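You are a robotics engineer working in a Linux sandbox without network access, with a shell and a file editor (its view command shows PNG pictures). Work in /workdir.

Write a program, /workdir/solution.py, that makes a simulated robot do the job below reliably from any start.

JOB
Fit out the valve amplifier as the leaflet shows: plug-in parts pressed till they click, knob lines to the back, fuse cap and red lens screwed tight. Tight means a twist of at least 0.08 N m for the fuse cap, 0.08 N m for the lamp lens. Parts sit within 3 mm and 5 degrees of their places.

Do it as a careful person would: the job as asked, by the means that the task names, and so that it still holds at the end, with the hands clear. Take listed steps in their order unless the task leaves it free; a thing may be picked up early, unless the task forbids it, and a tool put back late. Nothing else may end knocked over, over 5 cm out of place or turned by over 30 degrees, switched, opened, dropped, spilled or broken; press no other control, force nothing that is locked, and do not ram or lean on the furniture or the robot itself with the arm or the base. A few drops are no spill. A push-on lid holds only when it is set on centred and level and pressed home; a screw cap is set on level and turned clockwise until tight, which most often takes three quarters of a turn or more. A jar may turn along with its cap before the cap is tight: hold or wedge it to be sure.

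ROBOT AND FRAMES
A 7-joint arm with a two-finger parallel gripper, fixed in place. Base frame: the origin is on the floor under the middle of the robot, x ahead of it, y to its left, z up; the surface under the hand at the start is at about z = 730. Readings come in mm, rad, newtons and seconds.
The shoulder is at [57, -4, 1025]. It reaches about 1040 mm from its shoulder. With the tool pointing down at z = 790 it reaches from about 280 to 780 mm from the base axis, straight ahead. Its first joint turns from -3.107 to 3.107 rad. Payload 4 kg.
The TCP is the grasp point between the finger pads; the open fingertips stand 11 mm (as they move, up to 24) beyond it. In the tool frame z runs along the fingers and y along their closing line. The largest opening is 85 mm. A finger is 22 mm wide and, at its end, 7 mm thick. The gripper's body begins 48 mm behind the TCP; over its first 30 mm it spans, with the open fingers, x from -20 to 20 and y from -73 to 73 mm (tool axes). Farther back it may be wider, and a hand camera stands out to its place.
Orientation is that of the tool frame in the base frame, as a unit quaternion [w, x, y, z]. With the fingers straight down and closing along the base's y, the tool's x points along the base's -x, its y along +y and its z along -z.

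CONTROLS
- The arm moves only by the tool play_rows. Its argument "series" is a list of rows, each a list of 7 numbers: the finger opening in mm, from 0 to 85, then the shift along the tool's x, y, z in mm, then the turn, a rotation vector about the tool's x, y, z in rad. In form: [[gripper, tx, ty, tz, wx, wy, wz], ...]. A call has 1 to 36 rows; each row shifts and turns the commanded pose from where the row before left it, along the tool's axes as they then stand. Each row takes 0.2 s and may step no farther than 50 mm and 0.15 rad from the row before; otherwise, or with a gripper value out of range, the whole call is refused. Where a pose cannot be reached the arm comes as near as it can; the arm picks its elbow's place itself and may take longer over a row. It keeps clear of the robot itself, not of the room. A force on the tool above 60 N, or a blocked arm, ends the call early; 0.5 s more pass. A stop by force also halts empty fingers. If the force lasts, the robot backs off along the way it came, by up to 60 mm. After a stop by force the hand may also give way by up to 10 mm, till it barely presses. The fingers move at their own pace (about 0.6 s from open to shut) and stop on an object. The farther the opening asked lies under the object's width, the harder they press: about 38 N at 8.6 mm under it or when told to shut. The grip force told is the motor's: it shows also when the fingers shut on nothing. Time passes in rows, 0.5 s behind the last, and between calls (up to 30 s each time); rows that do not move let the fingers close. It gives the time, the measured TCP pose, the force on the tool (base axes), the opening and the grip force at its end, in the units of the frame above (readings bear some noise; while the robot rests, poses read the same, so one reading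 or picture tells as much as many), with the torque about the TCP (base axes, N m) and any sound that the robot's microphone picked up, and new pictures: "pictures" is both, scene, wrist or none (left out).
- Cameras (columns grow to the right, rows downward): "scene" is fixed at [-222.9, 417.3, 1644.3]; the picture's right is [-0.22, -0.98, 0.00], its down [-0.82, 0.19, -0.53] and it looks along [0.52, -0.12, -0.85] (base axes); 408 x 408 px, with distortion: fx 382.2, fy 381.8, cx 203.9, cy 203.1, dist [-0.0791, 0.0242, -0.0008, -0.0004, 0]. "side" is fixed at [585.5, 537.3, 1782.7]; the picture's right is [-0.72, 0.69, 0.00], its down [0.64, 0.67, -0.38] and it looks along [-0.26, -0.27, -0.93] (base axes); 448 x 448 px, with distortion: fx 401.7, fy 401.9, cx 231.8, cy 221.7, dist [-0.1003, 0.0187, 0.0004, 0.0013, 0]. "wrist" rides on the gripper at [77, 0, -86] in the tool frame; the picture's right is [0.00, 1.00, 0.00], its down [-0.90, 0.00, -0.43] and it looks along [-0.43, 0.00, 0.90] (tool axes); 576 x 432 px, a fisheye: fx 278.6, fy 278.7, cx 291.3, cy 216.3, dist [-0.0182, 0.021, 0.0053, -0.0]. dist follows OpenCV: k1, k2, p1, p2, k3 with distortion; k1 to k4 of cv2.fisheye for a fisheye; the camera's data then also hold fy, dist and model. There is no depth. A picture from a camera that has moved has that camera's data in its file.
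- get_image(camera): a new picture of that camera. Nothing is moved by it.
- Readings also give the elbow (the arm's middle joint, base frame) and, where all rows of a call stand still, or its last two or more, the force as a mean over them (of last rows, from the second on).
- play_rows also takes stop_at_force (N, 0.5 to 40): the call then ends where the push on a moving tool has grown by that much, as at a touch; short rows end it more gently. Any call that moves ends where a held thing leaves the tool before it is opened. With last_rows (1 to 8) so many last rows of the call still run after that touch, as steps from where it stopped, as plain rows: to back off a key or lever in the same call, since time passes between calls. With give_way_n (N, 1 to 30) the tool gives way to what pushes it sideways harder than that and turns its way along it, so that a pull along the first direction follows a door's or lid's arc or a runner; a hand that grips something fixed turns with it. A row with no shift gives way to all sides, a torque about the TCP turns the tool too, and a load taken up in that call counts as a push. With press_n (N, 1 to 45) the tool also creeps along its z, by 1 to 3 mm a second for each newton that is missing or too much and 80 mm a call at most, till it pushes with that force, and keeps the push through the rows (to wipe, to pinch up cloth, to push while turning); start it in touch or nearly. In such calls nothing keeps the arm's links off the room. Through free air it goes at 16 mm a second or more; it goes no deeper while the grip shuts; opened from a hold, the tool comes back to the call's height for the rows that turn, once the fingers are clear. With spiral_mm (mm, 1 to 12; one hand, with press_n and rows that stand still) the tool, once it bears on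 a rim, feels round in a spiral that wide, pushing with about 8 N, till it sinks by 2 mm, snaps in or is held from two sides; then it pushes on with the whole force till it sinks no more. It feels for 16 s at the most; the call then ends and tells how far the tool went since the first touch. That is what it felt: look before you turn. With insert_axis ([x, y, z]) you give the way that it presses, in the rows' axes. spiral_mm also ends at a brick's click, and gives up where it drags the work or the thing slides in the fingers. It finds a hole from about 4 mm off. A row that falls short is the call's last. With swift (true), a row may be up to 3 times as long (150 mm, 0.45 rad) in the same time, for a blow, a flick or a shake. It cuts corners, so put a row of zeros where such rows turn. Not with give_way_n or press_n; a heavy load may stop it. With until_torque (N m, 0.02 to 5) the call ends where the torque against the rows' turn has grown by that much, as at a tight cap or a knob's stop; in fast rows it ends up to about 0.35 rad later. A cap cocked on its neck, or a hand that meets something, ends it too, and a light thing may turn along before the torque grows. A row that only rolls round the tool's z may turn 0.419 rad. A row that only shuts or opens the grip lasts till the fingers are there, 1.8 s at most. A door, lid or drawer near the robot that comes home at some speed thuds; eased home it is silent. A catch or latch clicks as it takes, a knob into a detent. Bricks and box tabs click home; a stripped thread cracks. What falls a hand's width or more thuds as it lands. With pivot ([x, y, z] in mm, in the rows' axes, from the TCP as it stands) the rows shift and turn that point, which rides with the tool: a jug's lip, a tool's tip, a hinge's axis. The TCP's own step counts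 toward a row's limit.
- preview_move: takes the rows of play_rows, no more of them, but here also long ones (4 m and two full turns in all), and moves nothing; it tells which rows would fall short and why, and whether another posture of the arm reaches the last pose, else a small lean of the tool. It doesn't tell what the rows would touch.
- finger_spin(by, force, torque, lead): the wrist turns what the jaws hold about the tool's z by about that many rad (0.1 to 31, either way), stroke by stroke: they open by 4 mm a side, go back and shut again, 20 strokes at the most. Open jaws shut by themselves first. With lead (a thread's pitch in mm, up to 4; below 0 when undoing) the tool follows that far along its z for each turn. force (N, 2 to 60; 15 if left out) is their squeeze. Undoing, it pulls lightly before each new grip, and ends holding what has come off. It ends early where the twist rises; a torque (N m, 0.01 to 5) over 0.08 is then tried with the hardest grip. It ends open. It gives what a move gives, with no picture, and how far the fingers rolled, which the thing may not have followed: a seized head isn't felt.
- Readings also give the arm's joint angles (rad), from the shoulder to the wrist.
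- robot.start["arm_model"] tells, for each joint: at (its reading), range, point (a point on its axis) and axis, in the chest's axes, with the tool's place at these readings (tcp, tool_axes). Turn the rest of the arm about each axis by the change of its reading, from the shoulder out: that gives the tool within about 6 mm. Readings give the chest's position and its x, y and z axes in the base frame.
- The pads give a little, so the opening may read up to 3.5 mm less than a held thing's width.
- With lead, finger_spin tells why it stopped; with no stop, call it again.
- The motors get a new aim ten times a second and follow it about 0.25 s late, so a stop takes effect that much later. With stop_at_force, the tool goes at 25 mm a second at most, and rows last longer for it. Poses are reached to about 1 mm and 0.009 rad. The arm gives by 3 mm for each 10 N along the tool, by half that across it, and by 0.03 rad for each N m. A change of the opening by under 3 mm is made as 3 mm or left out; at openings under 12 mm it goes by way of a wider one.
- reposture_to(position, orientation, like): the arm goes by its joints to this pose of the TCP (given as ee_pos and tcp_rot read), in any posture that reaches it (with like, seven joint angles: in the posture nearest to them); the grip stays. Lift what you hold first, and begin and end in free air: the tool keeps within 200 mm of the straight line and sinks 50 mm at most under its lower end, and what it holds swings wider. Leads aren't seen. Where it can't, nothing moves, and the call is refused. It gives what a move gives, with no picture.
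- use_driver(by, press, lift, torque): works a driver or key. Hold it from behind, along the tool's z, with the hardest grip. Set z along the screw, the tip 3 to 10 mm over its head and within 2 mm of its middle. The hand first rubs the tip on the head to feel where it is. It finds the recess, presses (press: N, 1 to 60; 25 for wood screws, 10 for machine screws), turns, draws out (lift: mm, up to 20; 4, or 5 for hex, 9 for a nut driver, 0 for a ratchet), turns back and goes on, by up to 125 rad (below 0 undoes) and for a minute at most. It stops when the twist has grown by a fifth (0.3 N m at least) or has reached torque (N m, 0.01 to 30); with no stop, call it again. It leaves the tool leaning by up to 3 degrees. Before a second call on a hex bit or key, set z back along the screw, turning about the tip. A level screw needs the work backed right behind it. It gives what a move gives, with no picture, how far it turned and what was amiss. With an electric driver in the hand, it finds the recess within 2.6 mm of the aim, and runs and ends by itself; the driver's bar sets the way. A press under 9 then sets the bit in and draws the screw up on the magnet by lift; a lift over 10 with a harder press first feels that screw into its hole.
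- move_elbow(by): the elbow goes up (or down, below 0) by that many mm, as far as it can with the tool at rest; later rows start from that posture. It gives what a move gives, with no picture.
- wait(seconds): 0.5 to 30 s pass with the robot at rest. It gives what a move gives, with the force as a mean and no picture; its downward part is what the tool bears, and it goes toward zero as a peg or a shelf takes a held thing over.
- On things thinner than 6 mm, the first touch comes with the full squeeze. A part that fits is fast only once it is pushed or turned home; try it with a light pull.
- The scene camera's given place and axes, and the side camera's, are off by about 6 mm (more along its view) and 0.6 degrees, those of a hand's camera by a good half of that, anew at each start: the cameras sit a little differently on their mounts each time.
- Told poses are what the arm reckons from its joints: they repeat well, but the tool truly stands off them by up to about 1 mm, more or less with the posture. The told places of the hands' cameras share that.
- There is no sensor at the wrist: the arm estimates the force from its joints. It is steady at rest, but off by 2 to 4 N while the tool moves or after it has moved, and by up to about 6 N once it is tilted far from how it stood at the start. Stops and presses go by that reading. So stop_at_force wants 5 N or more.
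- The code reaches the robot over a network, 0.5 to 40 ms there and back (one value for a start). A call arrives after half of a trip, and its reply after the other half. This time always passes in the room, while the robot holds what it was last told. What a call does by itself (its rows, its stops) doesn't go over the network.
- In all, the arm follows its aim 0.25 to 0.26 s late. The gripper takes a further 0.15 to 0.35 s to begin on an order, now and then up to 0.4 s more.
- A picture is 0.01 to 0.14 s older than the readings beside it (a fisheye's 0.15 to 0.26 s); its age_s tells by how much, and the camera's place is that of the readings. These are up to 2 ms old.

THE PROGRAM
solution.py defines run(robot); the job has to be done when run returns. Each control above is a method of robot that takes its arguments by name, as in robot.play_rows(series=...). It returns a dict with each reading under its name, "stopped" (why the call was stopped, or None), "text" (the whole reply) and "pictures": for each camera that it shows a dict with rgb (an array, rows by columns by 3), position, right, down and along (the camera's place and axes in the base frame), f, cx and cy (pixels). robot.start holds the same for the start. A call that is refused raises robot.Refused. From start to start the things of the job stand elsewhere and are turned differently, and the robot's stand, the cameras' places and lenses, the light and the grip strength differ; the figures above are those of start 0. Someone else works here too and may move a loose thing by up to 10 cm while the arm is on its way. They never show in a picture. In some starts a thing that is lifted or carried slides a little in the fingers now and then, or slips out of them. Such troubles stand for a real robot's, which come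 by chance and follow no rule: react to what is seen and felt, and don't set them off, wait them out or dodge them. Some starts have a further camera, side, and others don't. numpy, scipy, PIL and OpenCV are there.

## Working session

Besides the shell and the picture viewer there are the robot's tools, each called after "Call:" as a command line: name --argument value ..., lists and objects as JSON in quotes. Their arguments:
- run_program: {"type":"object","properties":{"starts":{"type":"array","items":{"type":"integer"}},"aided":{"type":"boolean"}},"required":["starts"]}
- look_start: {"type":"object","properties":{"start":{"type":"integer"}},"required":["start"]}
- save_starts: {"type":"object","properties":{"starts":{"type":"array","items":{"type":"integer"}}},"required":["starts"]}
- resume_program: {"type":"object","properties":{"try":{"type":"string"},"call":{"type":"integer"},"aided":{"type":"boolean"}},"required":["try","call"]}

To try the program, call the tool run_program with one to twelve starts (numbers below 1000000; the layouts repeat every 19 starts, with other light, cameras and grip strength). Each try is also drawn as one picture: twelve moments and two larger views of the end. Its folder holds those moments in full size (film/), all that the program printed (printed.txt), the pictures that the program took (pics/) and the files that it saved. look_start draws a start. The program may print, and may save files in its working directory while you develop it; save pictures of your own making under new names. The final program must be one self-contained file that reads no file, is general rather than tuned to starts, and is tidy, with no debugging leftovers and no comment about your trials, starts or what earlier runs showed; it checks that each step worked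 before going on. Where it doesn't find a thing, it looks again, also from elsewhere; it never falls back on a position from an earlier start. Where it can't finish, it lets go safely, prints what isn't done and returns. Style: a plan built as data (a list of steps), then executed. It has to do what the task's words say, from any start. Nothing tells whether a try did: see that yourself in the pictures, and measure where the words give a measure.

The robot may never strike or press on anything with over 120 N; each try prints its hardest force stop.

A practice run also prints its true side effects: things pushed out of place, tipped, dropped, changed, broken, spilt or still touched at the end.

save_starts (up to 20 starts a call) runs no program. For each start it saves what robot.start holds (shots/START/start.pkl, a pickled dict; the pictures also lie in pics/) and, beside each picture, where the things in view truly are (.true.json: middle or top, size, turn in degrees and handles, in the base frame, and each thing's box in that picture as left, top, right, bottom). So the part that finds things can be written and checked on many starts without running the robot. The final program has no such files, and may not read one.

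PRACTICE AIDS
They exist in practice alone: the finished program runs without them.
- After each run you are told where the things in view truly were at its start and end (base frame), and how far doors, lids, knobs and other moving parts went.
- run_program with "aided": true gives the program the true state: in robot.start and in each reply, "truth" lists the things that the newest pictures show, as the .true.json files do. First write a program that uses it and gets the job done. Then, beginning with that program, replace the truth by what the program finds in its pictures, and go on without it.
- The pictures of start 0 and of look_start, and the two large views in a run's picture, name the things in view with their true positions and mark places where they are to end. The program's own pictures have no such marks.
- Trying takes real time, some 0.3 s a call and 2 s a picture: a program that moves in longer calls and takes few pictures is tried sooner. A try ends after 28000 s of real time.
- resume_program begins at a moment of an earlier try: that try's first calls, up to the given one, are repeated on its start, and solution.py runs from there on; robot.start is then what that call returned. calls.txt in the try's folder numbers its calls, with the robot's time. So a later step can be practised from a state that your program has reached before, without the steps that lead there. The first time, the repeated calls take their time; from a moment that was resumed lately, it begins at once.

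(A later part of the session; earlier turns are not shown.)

```bash
cd /workdir; cat src/30_camera* src/35_look*
```

```text
# ---------------------------------------------------------------- cameras

class View:
    """One picture and its camera, placed in the kit's frame."""

    def __init__(self, picture, kit, mount_error=None, gap=None):
        self.picture, self.gap = picture, gap
        self.rgb = np.asarray(picture['rgb'], np.float32)
        self.focal = np.array([picture['f'], picture.get('fy', picture['f'])], np.float32)
        self.middle = np.array([picture['cx'], picture['cy']], np.float32)
        self.k = [float(k) for k in picture.get('dist', ())] + [0.0] * 4
        self.fisheye = picture.get('model') == 'fisheye'
        u, _, vt = np.linalg.svd(np.column_stack([picture['right'], picture['down'], picture['along']]))
        self.told = Pose(np.array(picture['position'], float), u @ vt)
        self.place(kit, mount_error)

    def place(self, kit, mount_error=None):
        self.mount_error = mount_error or Pose(np.zeros(3), np.eye(3))
        self.pose = kit.inverse() @ self.told @ self.mount_error
        self.eye = self.pose.p

    def _lens(self, t):
        t2 = t * t
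        return 1 + t2 * (self.k[0] + t2 * (self.k[1] + t2 * (self.k[2] + t2 * self.k[3])))

    def project(self, points):
        return self.project_own((np.asarray(points, float) - self.eye) @ self.pose.R)

    def project_own(self, q):
        """The pixels of points that are given in the camera's own axes."""
        if self.fisheye:
            r = np.hypot(q[..., 0], q[..., 1]) + 1e-9
            t = np.minimum(np.arctan2(r, q[..., 2]), 1.5)
            return q[..., :2] * (t * self._lens(t) / r)[..., None] * self.focal + self.middle
        m = q[..., :2] / np.maximum(q[..., 2:], 1e-6)
        r2 = np.minimum((m * m).sum(axis=-1, keepdims=True), 1.0)
        return m * (1 + r2 * (self.k[0] + r2 * self.k[1])) * self.focal + self.middle

    def rays(self, pixels):
        """The directions in which a fisheye sees these pixels."""
        m = (np.asarray(pixels, float) - self.middle) / self.focal
        d = np.linalg.norm(m, axis=-1) + 1e-9
        t = d
        for _ in range(5):
            t = d / self._lens(t)
        return np.concatenate([m * (np.sin(t) / d)[..., None], np.cos(t)[..., None]], axis=-1) @ self.pose.R.T

    def free(self):
        """1 at the pixels that show the room, 0 at those outside the lens or hidden by the hand."""
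        mask = np.zeros(self.rgb.shape[:2], np.uint8)
        cv2.circle(mask, np.rint(self.middle).astype(int).tolist(), int(1.04 * self.focal[0]) if self.fisheye else 9999, 1, -1)
        if self.gap is not None:
            to_camera = (CAMERA_MOUNT @ self.mount_error).inverse()
            corners = np.vstack([np.eye(3), -np.eye(3)])
            for piece in hand_pieces(round(self.gap))[:12]:
                skin = piece[:, None, :3] + corners * (0.8 * piece[:, None, 3:] + 1.2)
                hull = cv2.convexHull(self.project_own(to_camera.apply(skin.reshape(-1, 3))).astype(np.int32))
                cv2.fillConvexPoly(mask, hull, 0)
        return mask.astype(np.float32)


def sample(image, pixels):
    """The image's values at pixels of any array shape; 0 outside of it."""
    flat = np.asarray(pixels, np.float32).reshape(-1, 2)
    padded = np.zeros((math.ceil(max(len(flat), 1) / 1024) * 1024, 2), np.float32)
    padded[:len(flat)] = flat
    values = cv2.remap(image, padded.reshape(-1, 1024, 2), None, cv2.INTER_LINEAR)
    return values.reshape(len(padded), -1)[:len(flat)].reshape(np.shape(pixels)[:-1] + image.shape[2:])


def grid(xs, ys, z):
    x, y = np.meshgrid(xs, ys)
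    return np.stack([x, y, np.full(x.shape, float(z))], axis=-1)


def kit_pose(x, y, yaw, z=0.0):
    return Pose(np.array([x, y, z], float), turn(UP * yaw))


def locate_kit(pictures):
    """Finds the kit by the shape of its green mat. Returns its pose in the base frame and how well it fits."""
    views = [View(picture, kit_pose(0, 0, 0)) for picture in pictures]
    greens = []
    for view in views:
        r, g, b = np.moveaxis(cv2.GaussianBlur(view.rgb, (0, 0), 1), -1, 0)
        green = np.clip(((g - np.maximum(r, b)) / (g + 10) - 0.03) / 0.08, 0, 1)
        greens.append((2 * green - 1) * view.free)

    def expected(view, kit, points):
        _, which = first_surface(kit.inverse().apply(view.eye), points)
        return np.where(which == 1, 1.0, -1.0) * (np.abs(points[..., 0]) < 450) * (np.abs(points[..., 1] - 66) < 330)

    def fit(values, points, labels):
        kit = kit_pose(values[0], values[1], values[2] / 400)
        return sum((sample(green, view.project(kit.apply(points))) * label).mean()
                   for view, green, label in zip(views, greens, labels)) / len(views)

    span, reach = np.arange(-1700.0, 1701, 10), np.arange(-600.0, 601, 10)
    plans = [sample(green, view.project(grid(span, span, MAT_TOP))) for view, green in zip(views, greens)]
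    blurred = cv2.blur(np.maximum(sum(plans), 0), (61, 61))
    row, column = np.unravel_index(blurred.argmax(), blurred.shape)
    trials = []
    for yaw in np.radians(np.arange(0, 360, 5)):
        kit = kit_pose(span[column], span[row], yaw)
        points = grid(reach, reach, MAT_TOP) @ kit.R
        score = sum(cv2.matchTemplate(plan, (expected(view, kit, points) + 0.3 * (np.abs(expected(view, kit, points)))).astype(np.float32), cv2.TM_CCORR)
                    for view, plan in zip(views, plans))
        _, top, _, (x, y) = cv2.minMaxLoc(score)
        trials.append((top, span[x] + 600, span[y] + 600, yaw * 400))
    values = np.array(max(trials)[1:])
    points = grid(np.arange(-447, 450, 6), np.arange(-261, 396, 6), MAT_TOP)
    for size in (15, 5):
        kit = kit_pose(values[0], values[1], values[2] / 400)
        labels = [expected(view, kit, points) for view in views]
        result = minimize(lambda v: -fit(v, points, labels), values, method='Nelder-Mead',
                          options={'initial_simplex': np.vstack([values, values + size * np.eye(3)]), 'xatol': 0.3})
        values = result.x
    return kit_pose(values[0], values[1], values[2] / 400), -result.fun


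def ring_points(socket, radius, count=32):
    a = np.arange(count) * 2 * math.pi / count
    outward = np.column_stack([np.cos(a), np.sin(a), np.zeros(count)])
    return [socket.x, socket.y, socket.rim] + radius * outward, outward


def match_rings(view, reach):
    """The shift and turn of the chassis, within reach, that lays the white sockets best on the picture."""
    points, signs = [], []
    for s in WHITE_SOCKETS:
        for radius, sign in ((s.inner - 2.5, -1), ((s.inner + s.outer) / 2, 2), (s.outer + 2.5, -1)):
            points.append(ring_points(s, radius, 16)[0])
            signs += [sign] * 16
    points, blue = np.vstack(points), np.log(cv2.GaussianBlur(view.rgb[..., 2], (0, 0), 0.8) + 20)
    shifts = grid(*[np.arange(-reach, reach + 0.1, 1.0)] * 2, 0).reshape(-1, 3)
    best = []
    for yaw in np.radians(np.arange(-3, 3.1, 0.5) * reach / 25):
        pixels = view.project(points @ turn(UP * yaw).T + shifts[:, None])
        seen = sample(view.free, pixels).reshape(len(shifts), -1, 48).min(axis=2)
        score = ((sample(blue, pixels) * signs).reshape(len(shifts), -1, 48).mean(axis=2).clip(-0.1, 0.25) * seen).sum(axis=1)
        best.append((score.max(), *shifts[score.argmax(), :2], yaw))
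    return kit_pose(*max(best)[1:]), max(best)[0]


def ring_edges(view, guess, reach):
    """The edges of the white sockets near where `guess` moves them: model points, their pixels, and the edges'
    normals in the picture, scaled to give mm."""
    rings = [(*ring_points(s, radius), np.full(32, sign)) for s in WHITE_SOCKETS for radius, sign in ((s.inner, 1), (s.outer, -1))]
    points, outward, sign = (np.concatenate(column) for column in zip(*rings))
    offsets = np.linspace(-reach - 1, reach + 1, 25)
    pixels = view.project(guess.apply(points[:, None] + outward[:, None] * offsets[:, None]))
    profile = cv2.GaussianBlur(sample(view.rgb[..., 2], pixels), (7, 1), 1.3)
    slope = np.gradient(profile, offsets, axis=1) * sign[:, None] / (profile.mean(axis=1, keepdims=True) + 20)
    rows, k = np.arange(len(points)), slope[:, 3:-3].argmax(axis=1) + 3
    before, peak, after = slope[rows, k - 1], slope[rows, k], slope[rows, k + 1]
    fraction = np.clip(0.5 * (before - after) / (before - 2 * peak + after - 1e-9), -1, 1)
    step = pixels[rows, k + 1] - pixels[rows, k]
    tangent = unit(view.project(guess.apply(points + np.cross(UP, outward))) - view.project(guess.apply(points)))
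    normal = tangent[:, ::-1] * [1, -1] * (np.linalg.norm(points - view.eye, axis=1) / view.focal[0])[:, None]
    good = (peak > 0.06) & (peak >= np.maximum(before, after)) & (sample(view.free, pixels).min(axis=1) > 0.99)
    return points[good], (pixels[rows, k] + fraction[:, None] * step)[good], normal[good]


def calibrate(views, kit):
    """From several views of the white sockets: the kit's pose, the error of the hand camera's mount, and the
    share of the sockets' edges that agree with both."""
    def unpack(v):
        return kit @ kit_pose(v[0], v[1], v[2] / 200, v[3]), Pose(v[4:7], turn(v[7:] / 200))

    def misfit(v, edges):
        for view in views:
            view.place(*unpack(v))
        return np.concatenate([((view.project(p) - pixels) * normal).sum(axis=1) for view, (p, pixels, normal) in zip(views, edges)])

    def residuals(v, edges, scale):
        r = misfit(v, edges) / scale
        return np.concatenate([np.sign(r) * np.sqrt(np.log1p(r * r)) / 5, v / [20, 20, 20, 0.3, 3, 3, 3, 1.2, 1.2, 1.2]])

    for view in views:
        view.place(kit)
    edges = [ring_edges(view, match_rings(view, 12)[0], 1.8) for view in views]
    values = np.zeros(10)
    for scale in (4.0, 0.8, 0.35, 0.3):
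        values = least_squares(residuals, values, args=(edges, scale), max_nfev=15).x
        agree = (np.abs(misfit(values, edges)) < 0.5).sum() / (len(views) * len(WHITE_SOCKETS) * 64)
        if scale < 1:
            edges = [ring_edges(view, kit_pose(0, 0, 0), 1.0) for view in views]
    return *unpack(values), agree


# ---------------------------------------------------------------- looking

def looking_at(target, distance, azimuth, tilt, roll, lift=0.2):
    """The tool pose that sees the target from this distance and direction, `lift` rad above the picture's middle,
    with the picture's top toward the azimuth `roll`."""
    sight = -heading(azimuth, tilt)
    top = unit(heading(roll) - sight * (sight @ heading(roll)))
    along, down = sight * math.cos(lift) - top * math.sin(lift), -top * math.cos(lift) - sight * math.sin(lift)
    return Pose(target - distance * sight, np.column_stack([np.cross(down, along), down, along])) @ CAMERA_MOUNT.inverse()


class Eyes:
    """Takes pictures with the hand's camera."""

    def __init__(self, arm):
        self.arm = arm
        self.mount_error = None

    def snap(self):
        picture = self.arm.robot.get_image(camera='wrist')['pictures']['wrist']
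        return View(picture, self.arm.kit, self.mount_error, self.arm.gap)

    def look(self, target, distance, obstacles, slant=(0.0, 0.0), roll=0.0, lift=0.2):
        """A view of the target from about this distance, or the nearest one that the arm can take. The slant is the
        horizontal part of the direction from the target to the camera; the roll counts from the arm's outward line."""
        arm = self.arm
        arm.make_room(obstacles, opening=WIDEST)
        target = np.asarray(target, float)
        outward = math.atan2(*(target - arm.shoulder)[1::-1])
        slants = [np.asarray(slant) + size * heading(outward + a)[:2]
                  for size in (0, 0.15, 0.3, 0.45, 0.6, 0.8) for a in (np.arange(8) * math.pi / 4 if size else [0])]
        options = sorted(((np.linalg.norm(s - slant) + (farther - 1) * 1.5 + abs(rolled) * 0.15, *s, farther, rolled)
                          for s in slants if np.linalg.norm(s) < 0.9
                          for farther in (1, 1.15, 1.3, 1.5) for rolled in (0, 0.6, -0.6, 1.2, -1.2)))
        hand, tried = hand_balls(round(arm.gap), coarse=True), 0
        for _, sx, sy, farther, rolled in options:
            pose = looking_at(target, distance * farther, math.atan2(sy, sx), math.asin(math.hypot(sx, sy)), outward + roll + rolled, lift)
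            posture, cost = arm.posture([pose], arm.joints)
            if cost < 2 and obstacles.clearance(placed(hand, pose)) > 15:
                try:
                    arm.travel(pose, posture, obstacles)
                    return self.snap()
                except Trouble:
                    tried += 1
                    if tried > 3:
                        break
        raise Trouble('that place cannot be looked at')
```

```bash
cd /workdir; cat src/40_find*
```

```text
# ---------------------------------------------------------------- finding parts

MAT_COLOUR = np.array([71.0, 93.0, 77.0])
# Each material is a few blobs in (brightness, warmth, pinkness): their share, middle and spread, all in hundredths.
COLOURS = {
    'mat': ((96, 443, -4, -22, 16, 2, 2), (4, 403, 0, -20, 32, 4, 3)),
    'table': ((62, 520, 16, -7, 13, 3, 2), (26, 539, 10, -10, 11, 3, 2), (12, 546, 2, -13, 10, 4, 3)),
    'rack': ((66, 522, 24, -10, 12, 3, 2), (26, 533, 16, -9, 11, 4, 3), (8, 487, 23, -8, 16, 4, 2)),
    'chassis': ((96, 532, 6, -6, 11, 2, 2), (4, 455, 10, -6, 33, 3, 2)),
    'rack side': ((60, 502, 23, -9, 20, 3, 2), (40, 523, 20, -10, 11, 4, 3)),
    'chassis side': ((84, 471, 9, -9, 15, 3, 2), (16, 417, 8, -14, 24, 8, 4)),
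    'hole': ((64, 405, 31, -14, 24, 11, 4), (36, 412, 3, -15, 14, 4, 3)),
    'blue': ((59, 448, -42, 7, 17, 6, 2), (41, 456, -22, 3, 41, 13, 5)),
    'stripe': ((100, 492, -17, 4, 24, 6, 2),),
    'red': ((57, 404, 71, 54, 24, 8, 8), (43, 428, 41, 27, 38, 12, 13)),
    'brown': ((81, 443, 25, 0, 25, 11, 6), (19, 384, 56, -5, 31, 5, 4)),
    'black': ((44, 427, 0, -1, 32, 2, 2), (39, 371, 1, -12, 52, 4, 6), (17, 415, 19, -6, 39, 8, 3)),
    'hollow': ((59, 444, 0, -2, 55, 3, 3), (41, 346, 4, -8, 44, 5, 9)),
    'metal': ((47, 501, 1, -1, 19, 3, 2), (35, 544, -4, -1, 14, 3, 2), (18, 455, 5, -8, 29, 8, 5)),
    'brass': ((68, 439, 38, -26, 33, 15, 6), (32, 496, 23, -14, 26, 7, 4)),
    'frosted': ((82, 509, 6, -6, 16, 4, 2), (18, 468, 3, -12, 17, 2, 3)),
    'plate': ((53, 427, -1, -3, 20, 3, 3), (27, 428, 8, -4, 32, 6, 3), (20, 467, -4, -1, 30, 3, 2)),
    'getter': ((51, 451, 0, -3, 33, 5, 3), (31, 467, 14, -8, 30, 4, 3), (18, 414, -2, -14, 19, 3, 4)),
    'stem': ((100, 454, 14, -9, 32, 8, 4),),
    'mica': ((68, 462, 5, -5, 29, 6, 3), (32, 434, 0, -6, 21, 3, 3)),
    'pins': ((38, 506, 10, -6, 24, 4, 3), (34, 475, 1, -4, 43, 5, 3), (29, 450, -2, -10, 26, 3, 5)),
    'glass': ((43, 426, -2, -14, 17, 3, 4), (35, 495, 14, -8, 20, 5, 2), (22, 450, 11, -8, 28, 9, 3)),
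    'dark red': ((100, 350, 55, 40, 30, 15, 15),),
}
GROUNDS = ('table', 'mat', 'rack', 'chassis', 'rack side', 'chassis side', 'hole')
PLAIN_GROUND = ((75, 0, 0, 0, 4, 1.5, 1.5), (21, -6, 0, 0, 11, 2.2, 2), (4, -35, 1, 0, 25, 3, 3))  # against its own mean
MATERIALS = [name for name in COLOURS if name not in GROUNDS] + ['mirror', 'outside']
STENCIL_ANGLES = np.radians(np.arange(0, 180.1, 7.5))
SPOTS, EDGES = 192, 96
LEAST_SCORE = 0.4


@dataclass
class Stencil:
    """What a kind looks like from each of the STENCIL_ANGLES to its axis. Points are given along the axis, toward
    the camera and sideways, from the part's middle."""
    spots: np.ndarray
    materials: np.ndarray
    area: np.ndarray
    edges: np.ndarray
    tangents: np.ndarray


def draw_kind(kind, angle, pixel=0.5):
    """Draws a kind as seen from this angle to its axis: its spots, their materials, its area, its edges."""
    to_picture = np.array([[math.sin(angle), -math.cos(angle), 0], [0, 0, 1], [math.cos(angle), math.sin(angle), 0]])
    surface, material, edges = [], [], []
    for name, *line in kind.skin:
        line = np.reshape(line, (-1, 2)) - [kind.length / 2, 0]
        for a, b in zip(line, line[1:]):
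            h, r = np.linspace(a, b, 2 + int(np.linalg.norm(b - a) / (0.7 * pixel))).T[:, :, None]
            t = np.linspace(0, math.pi, 2 + int(max(a[1], b[1]) * math.pi / (0.7 * pixel)))
            surface.append(np.stack([h + 0 * t, r * np.cos(t), r * np.sin(t)], axis=-1).reshape(-1, 3))
            dh, dr = unit(b - a)
            grazing = np.abs(dh * np.cos(t) * math.sin(angle) - dr * math.cos(angle)) + 0 * h < 0.6
            material.append(np.where(grazing & (name == 'metal'), MATERIALS.index('mirror'), MATERIALS.index(name)).ravel())
            slope = (b[1] - a[1]) * math.cos(angle) / ((b[0] - a[0]) * math.sin(angle) + 1e-9)
            if abs(slope) < 1 and a[0] != b[0]:
                ends = [np.array([h, r * slope, r * math.sqrt(1 - slope ** 2)]) for h, r in (a, b)]
                count = 1 + int(abs(b[0] - a[0]) * math.sin(angle) / 1.5)
                edges += [[*(ends[0] + (ends[1] - ends[0]) * (i + 0.5) / count), *unit(ends[1] - ends[0])] for i in range(count)]
        for h, r in line[line[:, 1] > 0]:
            for t in (np.arange(int(2 * r)) + 0.5) * math.pi / int(2 * r):
                tangent = np.array([0, -math.sin(t), math.cos(t)])
                if np.linalg.norm((to_picture @ tangent)[:2]) > 0.4:
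                    edges.append([h, r * math.cos(t), r * math.sin(t), *tangent])
    surface, material, edges = np.vstack(surface), np.concatenate(material), np.array(edges)
    flat = surface @ to_picture.T
    offset, outside = int((kind.length / 2 + 28) / pixel), MATERIALS.index('outside')

    def cell(p):
        return np.rint(p[:, 0] / pixel).astype(int) + offset, np.abs(np.rint(p[:, 1] / pixel)).astype(int)

    depth = flat[:, 2] - 1000 * (material == MATERIALS.index('glass'))
    order = np.argsort(depth)
    shown = np.full((2 * offset, 60), -1)
    shown[cell(flat[order])] = order
    label = np.where(shown >= 0, material[shown], outside)
    away = cv2.distanceTransform((shown < 0).astype(np.uint8), cv2.DIST_L2, 5) * pixel
    rows, columns = np.nonzero((away == 0) | ((away > 1.2) & (away < 3)))
    order = np.lexsort((columns * (-1) ** (rows // 6), rows // 6, label[rows, columns]))
    pick = order[((np.arange(SPOTS) + 0.5) / SPOTS * len(order)).astype(int)]
    rows, columns = rows[pick], columns[pick]
    _, nearest = cKDTree(flat[::7, :2]).query(np.column_stack([rows - offset, columns]) * pixel)
    spot_depth = np.where(shown[rows, columns] >= 0, flat[shown[rows, columns], 2], flat[::7][nearest, 2])
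    spots = np.column_stack([(rows - offset) * pixel, columns * pixel * (-1) ** np.arange(SPOTS), spot_depth]) @ to_picture

    at, normal = edges[:, :3] @ to_picture.T, unit((edges[:, 3:] @ to_picture.T)[:, 1::-1] * [1, -1])
    sides = [cell(at[:, :2] + normal * step) for step in (0.8, -0.8)]
    behind = np.minimum(*[np.where(shown[side] >= 0, depth[shown[side]], -1000) for side in sides])
    edges = edges[(label[sides[0]] != label[sides[1]]) & (behind < at[:, 2] + 2.5)]
    edges = edges[np.linspace(0, len(edges) - 1, EDGES // 2).astype(int)]
    edges = np.vstack([edges, edges * [1, 1, -1, 1, 1, -1]])
    return spots, label[rows, columns], 2 * (shown >= 0).sum() * pixel ** 2, edges[:, :3], edges[:, 3:]


@functools.lru_cache(maxsize=None)
def stencil(kind):
    columns = [np.array(column) for column in zip(*(draw_kind(kind, angle) for angle in STENCIL_ANGLES))]
    return Stencil(*(column if column.dtype.kind == 'i' else column.astype(np.float32) for column in columns))


def surfaces_seen(view):
    """For each pixel: how far away the fixed kit is, and which of the GROUNDS shows there (-1 for anything else)."""
    height, width = view.free.shape
    rays = view.rays(grid(np.arange(0.5, width, 2), np.arange(0.5, height, 2), 0)[..., :2])
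    reach, which = first_surface(view.eye, view.eye + rays)
    reach = np.minimum(reach, 2000)
    hit = view.eye + rays * reach[..., None]
    ground = np.where((which < 4) & (hit[..., 0] < OTHER_THINGS[0][0]), which, -1)
    side = hit[..., 2] < BLOCK_HI[np.clip(which, 0, 3), 2] - 0.01
    ground = np.where(side & (ground >= 0), np.array([-1, 1, 4, 5])[np.clip(which, 0, 3)], ground)
    for x, y, radius in RACK_HOLES:
        ground[(which == 2) & (np.hypot(hit[..., 0] - x, hit[..., 1] - y) < radius)] = 6
    for s in SOCKETS:
        for z in (CHASSIS_TOP, (CHASSIS_TOP + s.rim) / 2, s.rim):
            toward = np.array([s.x, s.y, z]) - view.eye
            ground[rays @ toward > math.sqrt(max(toward @ toward - (s.outer + 4) ** 2, 0))] = -1
    reach = cv2.dilate(reach.astype(np.float32), np.ones((3, 3)))
    return [cv2.resize(image.astype(np.float32), (width, height), interpolation=cv2.INTER_NEAREST) for image in (reach, ground)]


def blob_density(features, blobs):
    total = 0
    for share, *shape in blobs:
        t = 1 / (1 + sum(((f - m) / s) ** 2 for f, m, s in zip(features, shape, shape[3:])) / 10)
        total = total + 1e4 * share / math.prod(shape[3:]) * (t * t * t) ** 2
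    return total


def local_mean(images, weight):
    """The images' weighted means over some 40 pixels around each pixel."""
    def spread(image):
        small = cv2.resize(image, None, fx=1 / 8, fy=1 / 8, interpolation=cv2.INTER_AREA)
        return cv2.GaussianBlur(small, (0, 0), 2.2) + 0.002 * small.mean()
    total = spread(weight) + 1e-12
    return np.stack([cv2.resize(spread(image * weight) / total, weight.shape[::-1]) for image in images])


class Evidence:
    """For each pixel of a view: how much likelier each material is there than the bare kit, and its edges."""

    def __init__(self, view):
        self.view = view
        depth, ground = surfaces_seen(view)
        self.depth = depth * (view.free > 0)
        self.colour = np.log(cv2.GaussianBlur(view.rgb, (0, 0), 0.6) * self.balance(view, ground) + 6)
        r, g, b = np.moveaxis(100 * self.colour, -1, 0)
        self.features = features = np.stack([(r + g + b) / 3, (r - b) / 2, (r + b) / 2 - g])
        density = {name: blob_density(features, blobs) for name, blobs in COLOURS.items()}
        anything = sum(density.values()) / len(density)
        for i, name in enumerate(GROUNDS[:4]):
            here = (ground == i) * view.free
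            if here.sum() > 500:
                for _ in range(2):
                    share = density[name] / (density[name] + 3 * anything + 100)
                    density[name] = blob_density(features - local_mean(features, here * share), PLAIN_GROUND)
        shows = [cv2.dilate((ground == i).astype(np.uint8), np.ones((4, 4), np.uint8)) for i in range(-1, len(GROUNDS))]
        room = (depth > 1000) * view.free
        unknown = np.where(room, 0.6 * anything + 0.3 * blob_density(features - local_mean(features, room), PLAIN_GROUND), 1.5 * anything)
        bare = np.maximum.reduce([unknown * shows[0]] + [density[name] * mask for name, mask in zip(GROUNDS, shows[1:])])
        density['mirror'] = 0.6 * bare + 0.7 * density['metal'] + 0.2 * density['glass']
        bare = bare + anything * np.where(sum(shows) > 1, 0.8, 0.15).astype(np.float32) + 3
        odds = [np.log((density[name] + 3) / bare).clip(-3, 4) / 3 for name in MATERIALS[:-1]]
        self.foreground = np.maximum.reduce(odds) * view.free
        self.odds = np.stack(odds + [0.25 - 0.7 * np.maximum(self.foreground, 0)]).astype(np.float32)
        dx, dy = (cv2.Sobel(self.colour, cv2.CV_32F, *order, scale=1 / 8) for order in ((1, 0), (0, 1)))
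        self.tensor = np.dstack([(dx * dx).mean(axis=2), (dx * dy).mean(axis=2), (dy * dy).mean(axis=2)])

    @staticmethod
    def balance(view, ground):
        """Gains that give the mat, or else the chassis or table, its usual colour."""
        for block, usual in ((1, MAT_COLOUR), (3, [207, 209, 183]), (0, [213, 200, 157])):
            pixels = view.rgb[(ground == block) & (view.free > 0)]
            if len(pixels) > 3000:
                return (usual / np.median(pixels[::5], axis=0)).astype(np.float32)
        return np.ones(3, np.float32)

    def explain(self, part):
        """Takes away the evidence that this part accounts for."""
        mask = np.zeros(self.depth.shape, np.uint8)
        cv2.fillConvexPoly(mask, cv2.convexHull(np.rint(self.view.project(part.balls()[:, :3])).astype(np.int32)), 1)
        mask = cv2.dilate(mask, np.ones((3, 3), np.uint8)) > 0
        self.odds[:-1, mask] = np.minimum(self.odds[:-1, mask], 0)
        self.odds[-1, mask] = self.foreground[mask] = 0
        self.tensor[mask] *= 0.05

    def worth(self, points):
        """How well this view shows these places."""
        distance = np.linalg.norm(points - self.view.eye, axis=-1)
        return (sample(self.depth, self.view.project(points)) > distance - 3) * (200 / distance) ** 3

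    def rate(self, kind, middles, axes, stride=1, sharp=True, like=None):
        """For many poses of a kind: how well each fits the picture, what share of it shows, and its area. If a
        pose is given that they are all like, they share its stencil."""
        view, shape = self.view, stencil(kind)
        toward = view.eye - middles
        distance = np.linalg.norm(toward, axis=1, keepdims=True)
        cosine = np.clip((axes * toward).sum(axis=1) / distance[:, 0], -1, 1)
        front = unit(toward / distance - axes * cosine[:, None] + 1e-6)
        frames = (np.stack([axes, front, np.cross(axes, front)], axis=1) @ view.pose.R).astype(np.float32)
        centre = (-toward @ view.pose.R)[:, None].astype(np.float32)
        angle = np.arccos(cosine) if like is None else np.full(len(axes), angle_between(like.axis, view.eye - like.middle))
        index = np.rint(angle / STENCIL_ANGLES[1]).astype(int)

        def seen(points):
            own = points[index] @ frames + centre
            pixels = view.project_own(own)
            column = np.clip(pixels[..., 0] + 0.5, 0, self.depth.shape[1] - 1).astype(np.int32)
            row = np.clip(pixels[..., 1] + 0.5, 0, self.depth.shape[0] - 1).astype(np.int32)
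            inside = (row > 0) & (row < self.depth.shape[0] - 1) & (column > 0) & (column < self.depth.shape[1] - 1)
            return pixels, row, column, inside & (self.depth[row, column] > np.sqrt((own * own).sum(axis=-1)) - 4)

        _, row, column, shown = seen(shape.spots[:, ::stride])
        fit = (self.odds[shape.materials[index, ::stride], row, column] * shown).mean(axis=1)
        if sharp:
            pixels, _, _, edge_shown = seen(shape.edges)
            x, y = np.moveaxis(unit(seen(shape.edges + shape.tangents)[0] - pixels), -1, 0)
            xx, xy, yy = np.moveaxis(sample(self.tensor, pixels), -1, 0)
            strength = np.sqrt(np.maximum((xx - yy) * (y * y - x * x) - 4 * xy * x * y, 0))
            fit = fit + ((strength / (strength + 0.08) - 0.15) * edge_shown).mean(axis=1)
        return fit, shown.mean(axis=1), shape.area[index]


def best_views(evidences, point, count):
    """The views that show this place best, each with its weight."""
    worth = np.array([e.worth(point[None])[0] for e in evidences])
    order = [i for i in np.argsort(-worth)[:count] if worth[i] > 0.2 * worth.max()]
    return [(evidences[i], math.sqrt(worth[i])) for i in order]


def rate(chosen, kind, middles, axes, **options):
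    """The fit of many poses over the chosen views, and the area that each accounts for."""
    total, shown, area = 0, 0, 0
    for evidence, weight in chosen:
        fit, share, size = evidence.rate(kind, middles, axes, **options)
        total, shown, area = total + weight * size * fit, shown + weight * size * np.maximum(share, 0.6), area + weight * size * share
    return total / shown, area / sum(weight for _, weight in chosen)


@functools.lru_cache(maxsize=None)
def floor_map():
    places = grid(np.arange(-700.0, 700), np.arange(-300.0, 400), 0)
    height = np.maximum(cv2.erode(floor_height(places), np.ones((3, 3))), TABLE_TOP * (places[..., 1] > BLOCK_LO[0, 1] - 3))
    behind = (np.abs(places[..., 0]) < LEAFLET_HALF - 2) & (places[..., 1] > LEAFLET_FOOT[1] + 2)
    height[behind] = LEAFLET_FOOT[2] - (places[behind, 1] - LEAFLET_FOOT[1] - 2) * LEAFLET_NORMAL[1] / LEAFLET_NORMAL[2]
    for x, y, radius in RACK_HOLES:
        height[np.hypot(places[..., 0] - x, places[..., 1] - y) < radius + 1.5] = MAT_TOP
    return height


def hover(kind, middles, axes):
    """How far poses of a kind are above the surfaces that would bear them (below 0: sunk into them)."""
    points = Part(kind, np.zeros(3), UP).balls()[::2, :3]
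    side = unit(np.cross(axes, UP) + [1e-6, 0, 0])
    points = points @ np.stack([np.cross(side, axes), side, axes], axis=1) + middles[:, None]
    column, row = (np.clip(points[..., i] + low + 0.5, 0, size - 1).astype(int) for i, low, size in ((0, 700, 1400), (1, 300, 700)))
    return (points[..., 2] - floor_map()[row, column]).min(axis=1)


def refine(part, chosen, spread, rounds, freedom=(1, 1, 1, 1, 1), borne=True, count=48):
    """Moves the part to where it fits the views best. Its freedom is in x, y, z, tilt and azimuth. A part that is
    borne has to touch the ground."""
    random = np.random.default_rng(1)
    start, lever = part, max(part.kind.length / 2.5, 8)
    basis, mask = np.array(across(part.axis)), np.array(freedom, float)
    mean, root = np.zeros(5), np.diag(mask * spread)

    def score(values):
        middles, axes = start.middle + values[:, :3], unit(start.axis + values[:, 3:] @ basis / lever)
        fit, _ = rate(chosen, part.kind, middles, axes, like=part)
        if borne:
            fit = fit - 0.4 * np.tanh(np.maximum(np.abs(hover(part.kind, middles, axes)) - 1, 0) / 8)
        return fit, middles, axes

    for _ in range(rounds):
        noise = random.standard_normal((count // 2, 5))
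        values = mean + np.vstack([noise, -noise]) @ root.T
        elite = values[np.argsort(-score(values)[0])[:count // 5]]
        scatter = (elite - mean).T @ (elite - mean) / len(elite)
        root = np.linalg.cholesky(0.6 * scatter + 0.3 * root @ root.T + 1e-9 * np.eye(5)) * mask[:, None]
        mean = elite.mean(axis=0)
        (fit,), (middle,), (axis,) = score(mean[None])
        part = replace(part, middle=middle, axis=axis, score=float(fit))
    return part


def rack_places(kind):
    """The poses in which this kind stands in the holes of the rack that are made for it."""
    sunk = min(RACK_TOP - MAT_TOP, kind.drums[0][1])
    return [Part(kind, np.array([x, y, RACK_TOP - sunk + kind.length / 2]), UP)
            for x, y, radius in RACK_HOLES if 0.3 < radius - kind.drums[0][2] < 1.2 and (kind is FUSE or len(kind.drums) > 2)]


def at_rest(part):
    """The nearest pose in which the part lies flat or stands, if there is one close by."""
    kind, standing = part.kind, abs(part.axis[2]) > 0.7
    axis = UP * np.sign(part.axis[2]) if standing else heading(math.atan2(part.axis[1], part.axis[0]), math.radians(kind.rest[0]))
    height = kind.length / 2 if standing else kind.rest[1]
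    middle = part.middle * [1, 1, 0] + UP * (height + min(BLOCK_HI[:4, 2], key=lambda z: abs(z + height - part.middle[2])))
    if angle_between(axis, part.axis) < 0.45 and abs(middle[2] - part.middle[2]) < 7:
        return replace(part, middle=middle, axis=axis)
    return None


def knob_line(part, chosen):
    """The azimuth of the white line on top of an upright part, and how much brighter it is than the rest."""
    angles = np.radians(np.arange(0, 360, 2))
    spokes = part.at(part.kind.length) + np.array([heading(a) for a in angles])[:, None] * np.arange(4, 8.6, 0.5)[:, None]
    chosen = [(e, weight) for e, weight in chosen if e.worth(spokes).min() > 0]
    if not chosen:
        return 0.0, 0.0
    profile = sum(weight * sample(e.colour, e.view.project(spokes)).mean(axis=(1, 2)) for e, weight in chosen)
    profile = (profile - np.median(profile)) / sum(weight for _, weight in chosen)
    bright = np.maximum(profile - 0.5 * profile.max(), 0) * (np.cos(angles - angles[profile.argmax()]) > 0.7)
    return math.atan2(bright @ np.sin(angles), bright @ np.cos(angles)), float(profile.max())


def settle(part, evidences):
    """The part's exact pose: in the rack or resting flat if the views allow that, else leaning."""
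    chosen = best_views(evidences, part.middle, 5)
    if not chosen:
        return replace(part, score=0.0)
    free = refine(part, chosen, 1.5, 8)
    options = [(free, 0.0)]
    flat = at_rest(free)
    if flat:
        alike = angle_between(flat.axis, free.axis) < 0.09 and abs(flat.middle[2] - free.middle[2]) < 3.5
        bonus = 0.03 if flat.axis[2] < -0.9 else 0.08
        options[0] = (free, -0.2 * alike)
        options.append((refine(flat, chosen, 0.8, 5, (1, 1, 0, 0, abs(flat.axis[2]) < 0.9), count=30), bonus))
    for racked in rack_places(part.kind):
        if np.linalg.norm(racked.middle - part.middle) < 10:
            options.append((refine(racked, chosen, 0.4, 4, (1, 1, 0, 0, 0), count=30), 0.4 if part.kind is FUSE else 0.2))
    best, bonus = max(options, key=lambda option: option[0].score + option[1])
    if best.kind in (KNOB, FUSE_CAP) and best.axis[2] > 0.9:
        line, contrast = knob_line(best, chosen)
        lined = np.clip((contrast - 0.35) / 0.15, -1, 1)
        bonus += 0.2 * lined if best.kind is KNOB else -0.2 * max(lined, 0)
        best = replace(best, line=line if best.kind is KNOB and best.axis[2] > 0.9999 else None)
    return replace(best, score=best.score + bonus)


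def resting_poses(kind, places):
    """The ways in which a part can rest with its middle over these places: middles [place, way] and axes [way]."""
    tilt, height = math.radians(kind.rest[0]), kind.rest[1]
    count = 24 if kind.length > 60 else 16
    axes = [heading(2 * math.pi * i / count, tilt) for i in range(count)] + [UP, -UP]
    heights = [height] * count + [kind.length / 2] * 2
    for tilt in (math.radians(35), math.radians(120)):
        axes += [heading(i * math.pi / 6, tilt) for i in range(12)]
        heights += [kind.length / 2 * abs(math.cos(tilt)) * 0.6 + height * 0.6] * 12
    middles = places[:, None] * [1, 1, 0] + UP * (np.maximum(floor_height(places), TABLE_TOP)[:, None] + np.array(heights))[..., None]
    return middles, np.array(axes)


def candidates(kind, evidences, places):
    """Rough poses near the places in which a part of this kind may be."""
    if kind.length > 60:
        places = places[np.rint(places[:, :2].sum(axis=1) / 4) % 2 == 0]
    worth = np.array([e.worth(places) for e in evidences])
    worth = np.sqrt(worth * (worth >= np.sort(worth, axis=0)[-min(2, len(evidences))]))
    middles, axes = resting_poses(kind, places)
    fit = np.zeros((len(places), len(axes)))
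    for evidence, weight in zip(evidences, worth):
        use = np.flatnonzero(weight)
        if len(use):
            value = evidence.rate(kind, middles[use].reshape(-1, 3), np.tile(axes, (len(use), 1)), stride=5, sharp=False)[0]
            fit[use] += value.reshape(len(use), -1) * (weight[use] / worth[:, use].sum(axis=0))[:, None]
    fit[:, -24:] -= 0.06
    found = []
    while len(found) < 80 and fit.size and fit.max() > 0.05:
        i, j = np.unravel_index(fit.argmax(), fit.shape)
        found.append(Part(kind, middles[i, j], axes[j], fit[i, j]))
        near = np.linalg.norm(places - places[i], axis=1) < max(12, kind.length * 0.3)
        fit[np.ix_(near, axes @ axes[j] > 0.5)] = 0
        fit[near] -= 0.05
    return found


def overlaps(a, b):
    """Whether two parts would reach well into each other."""
    def core(part):
        radius = min(max(r for _, _, r in part.kind.drums), part.kind.length / 2, 15)
        return np.array([part.at(h) for h in np.linspace(radius, part.kind.length - radius, 7)]), radius
    (p, r), (q, s) = core(a), core(b)
    return np.linalg.norm(p[:, None] - q, axis=-1).min() < 0.7 * (r + s)


def find_parts(evidences, wanted, area, known=()):
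    """Looks for parts within the area (x from, to, y from, to), at most as many of each kind as are wanted.
    The known parts are those that are not looked for."""
    for evidence in evidences:
        for part in known:
            evidence.explain(part)
    places = grid(np.arange(area[0], area[1], 4.0), np.arange(area[2], area[3], 4.0), 0).reshape(-1, 3)
    places[:, 2] = np.maximum(floor_height(places), TABLE_TOP) + 9
    behind_leaflet = (np.abs(places[:, 0]) < LEAFLET_HALF + 15) & (places[:, 1] > LEAFLET_FOOT[1] + 25)
    places = places[(places[:, 2] < CHASSIS_TOP + 20) & (places[:, 1] > BLOCK_LO[0, 1] - 8) & ~behind_leaflet]
    marks = [cv2.dilate(cv2.blur(e.foreground, (3, 3)), np.ones((5, 5), np.uint8)) for e in evidences]

    def marked(points, least):
        worth = np.array([e.worth(points) for e in evidences]) ** 2
        strength = np.array([sample(mark, e.view.project(points)) for e, mark in zip(evidences, marks)])
        return (worth * strength).sum(axis=0) > least * worth.sum(axis=0)

    places = places[marked(places, 0.45) | (marked(places + 54 * UP, 0.7) & marked(places + 40 * UP, 0.3))]
    wanted, found, queue, order = dict(wanted), [], [], itertools.count()

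    def enter(part, stage, hope):
        """Queues a pose by how much of the pictures it may yet account for."""
        chosen = best_views(evidences, part.middle, 5)
        if chosen:
            (fit,), (size,) = rate(chosen, part.kind, part.middle[None], part.axis[None])
            score = part.score if stage == 2 else fit + hope
            if score > LEAST_SCORE:
                heapq.heappush(queue, (-(score - 0.3) * size ** 0.7, next(order), stage, len(found), part, hope))

    for kind in [kind for kind, count in wanted.items() if count]:
        for part in candidates(kind, evidences, places) if len(places) else ():
            enter(part, 0, 0.4)
        for part in rack_places(kind):
            if area[0] < part.middle[0] < area[1] and area[2] < part.middle[1] < area[3]:
                enter(part, 1, 0.5)
    while queue:
        _, _, stage, seen, part, hope = heapq.heappop(queue)
        if not wanted[part.kind] or any(overlaps(part, other) for other in (*found, *known)):
            continue
        if any(np.linalg.norm(other.middle - part.middle) < 90 for other in found[seen:]):
            enter(part, min(stage, 1), hope)
        elif stage == 0:
            enter(refine(part, best_views(evidences, part.middle, 3), 2.5, 5, count=36), 1, 0.3)
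        elif stage == 1:
            enter(settle(part, evidences), 2, hope)
        else:
            found.append(part)
            wanted[part.kind] -= 1
            for evidence in evidences:
                evidence.explain(part)
    return found
```

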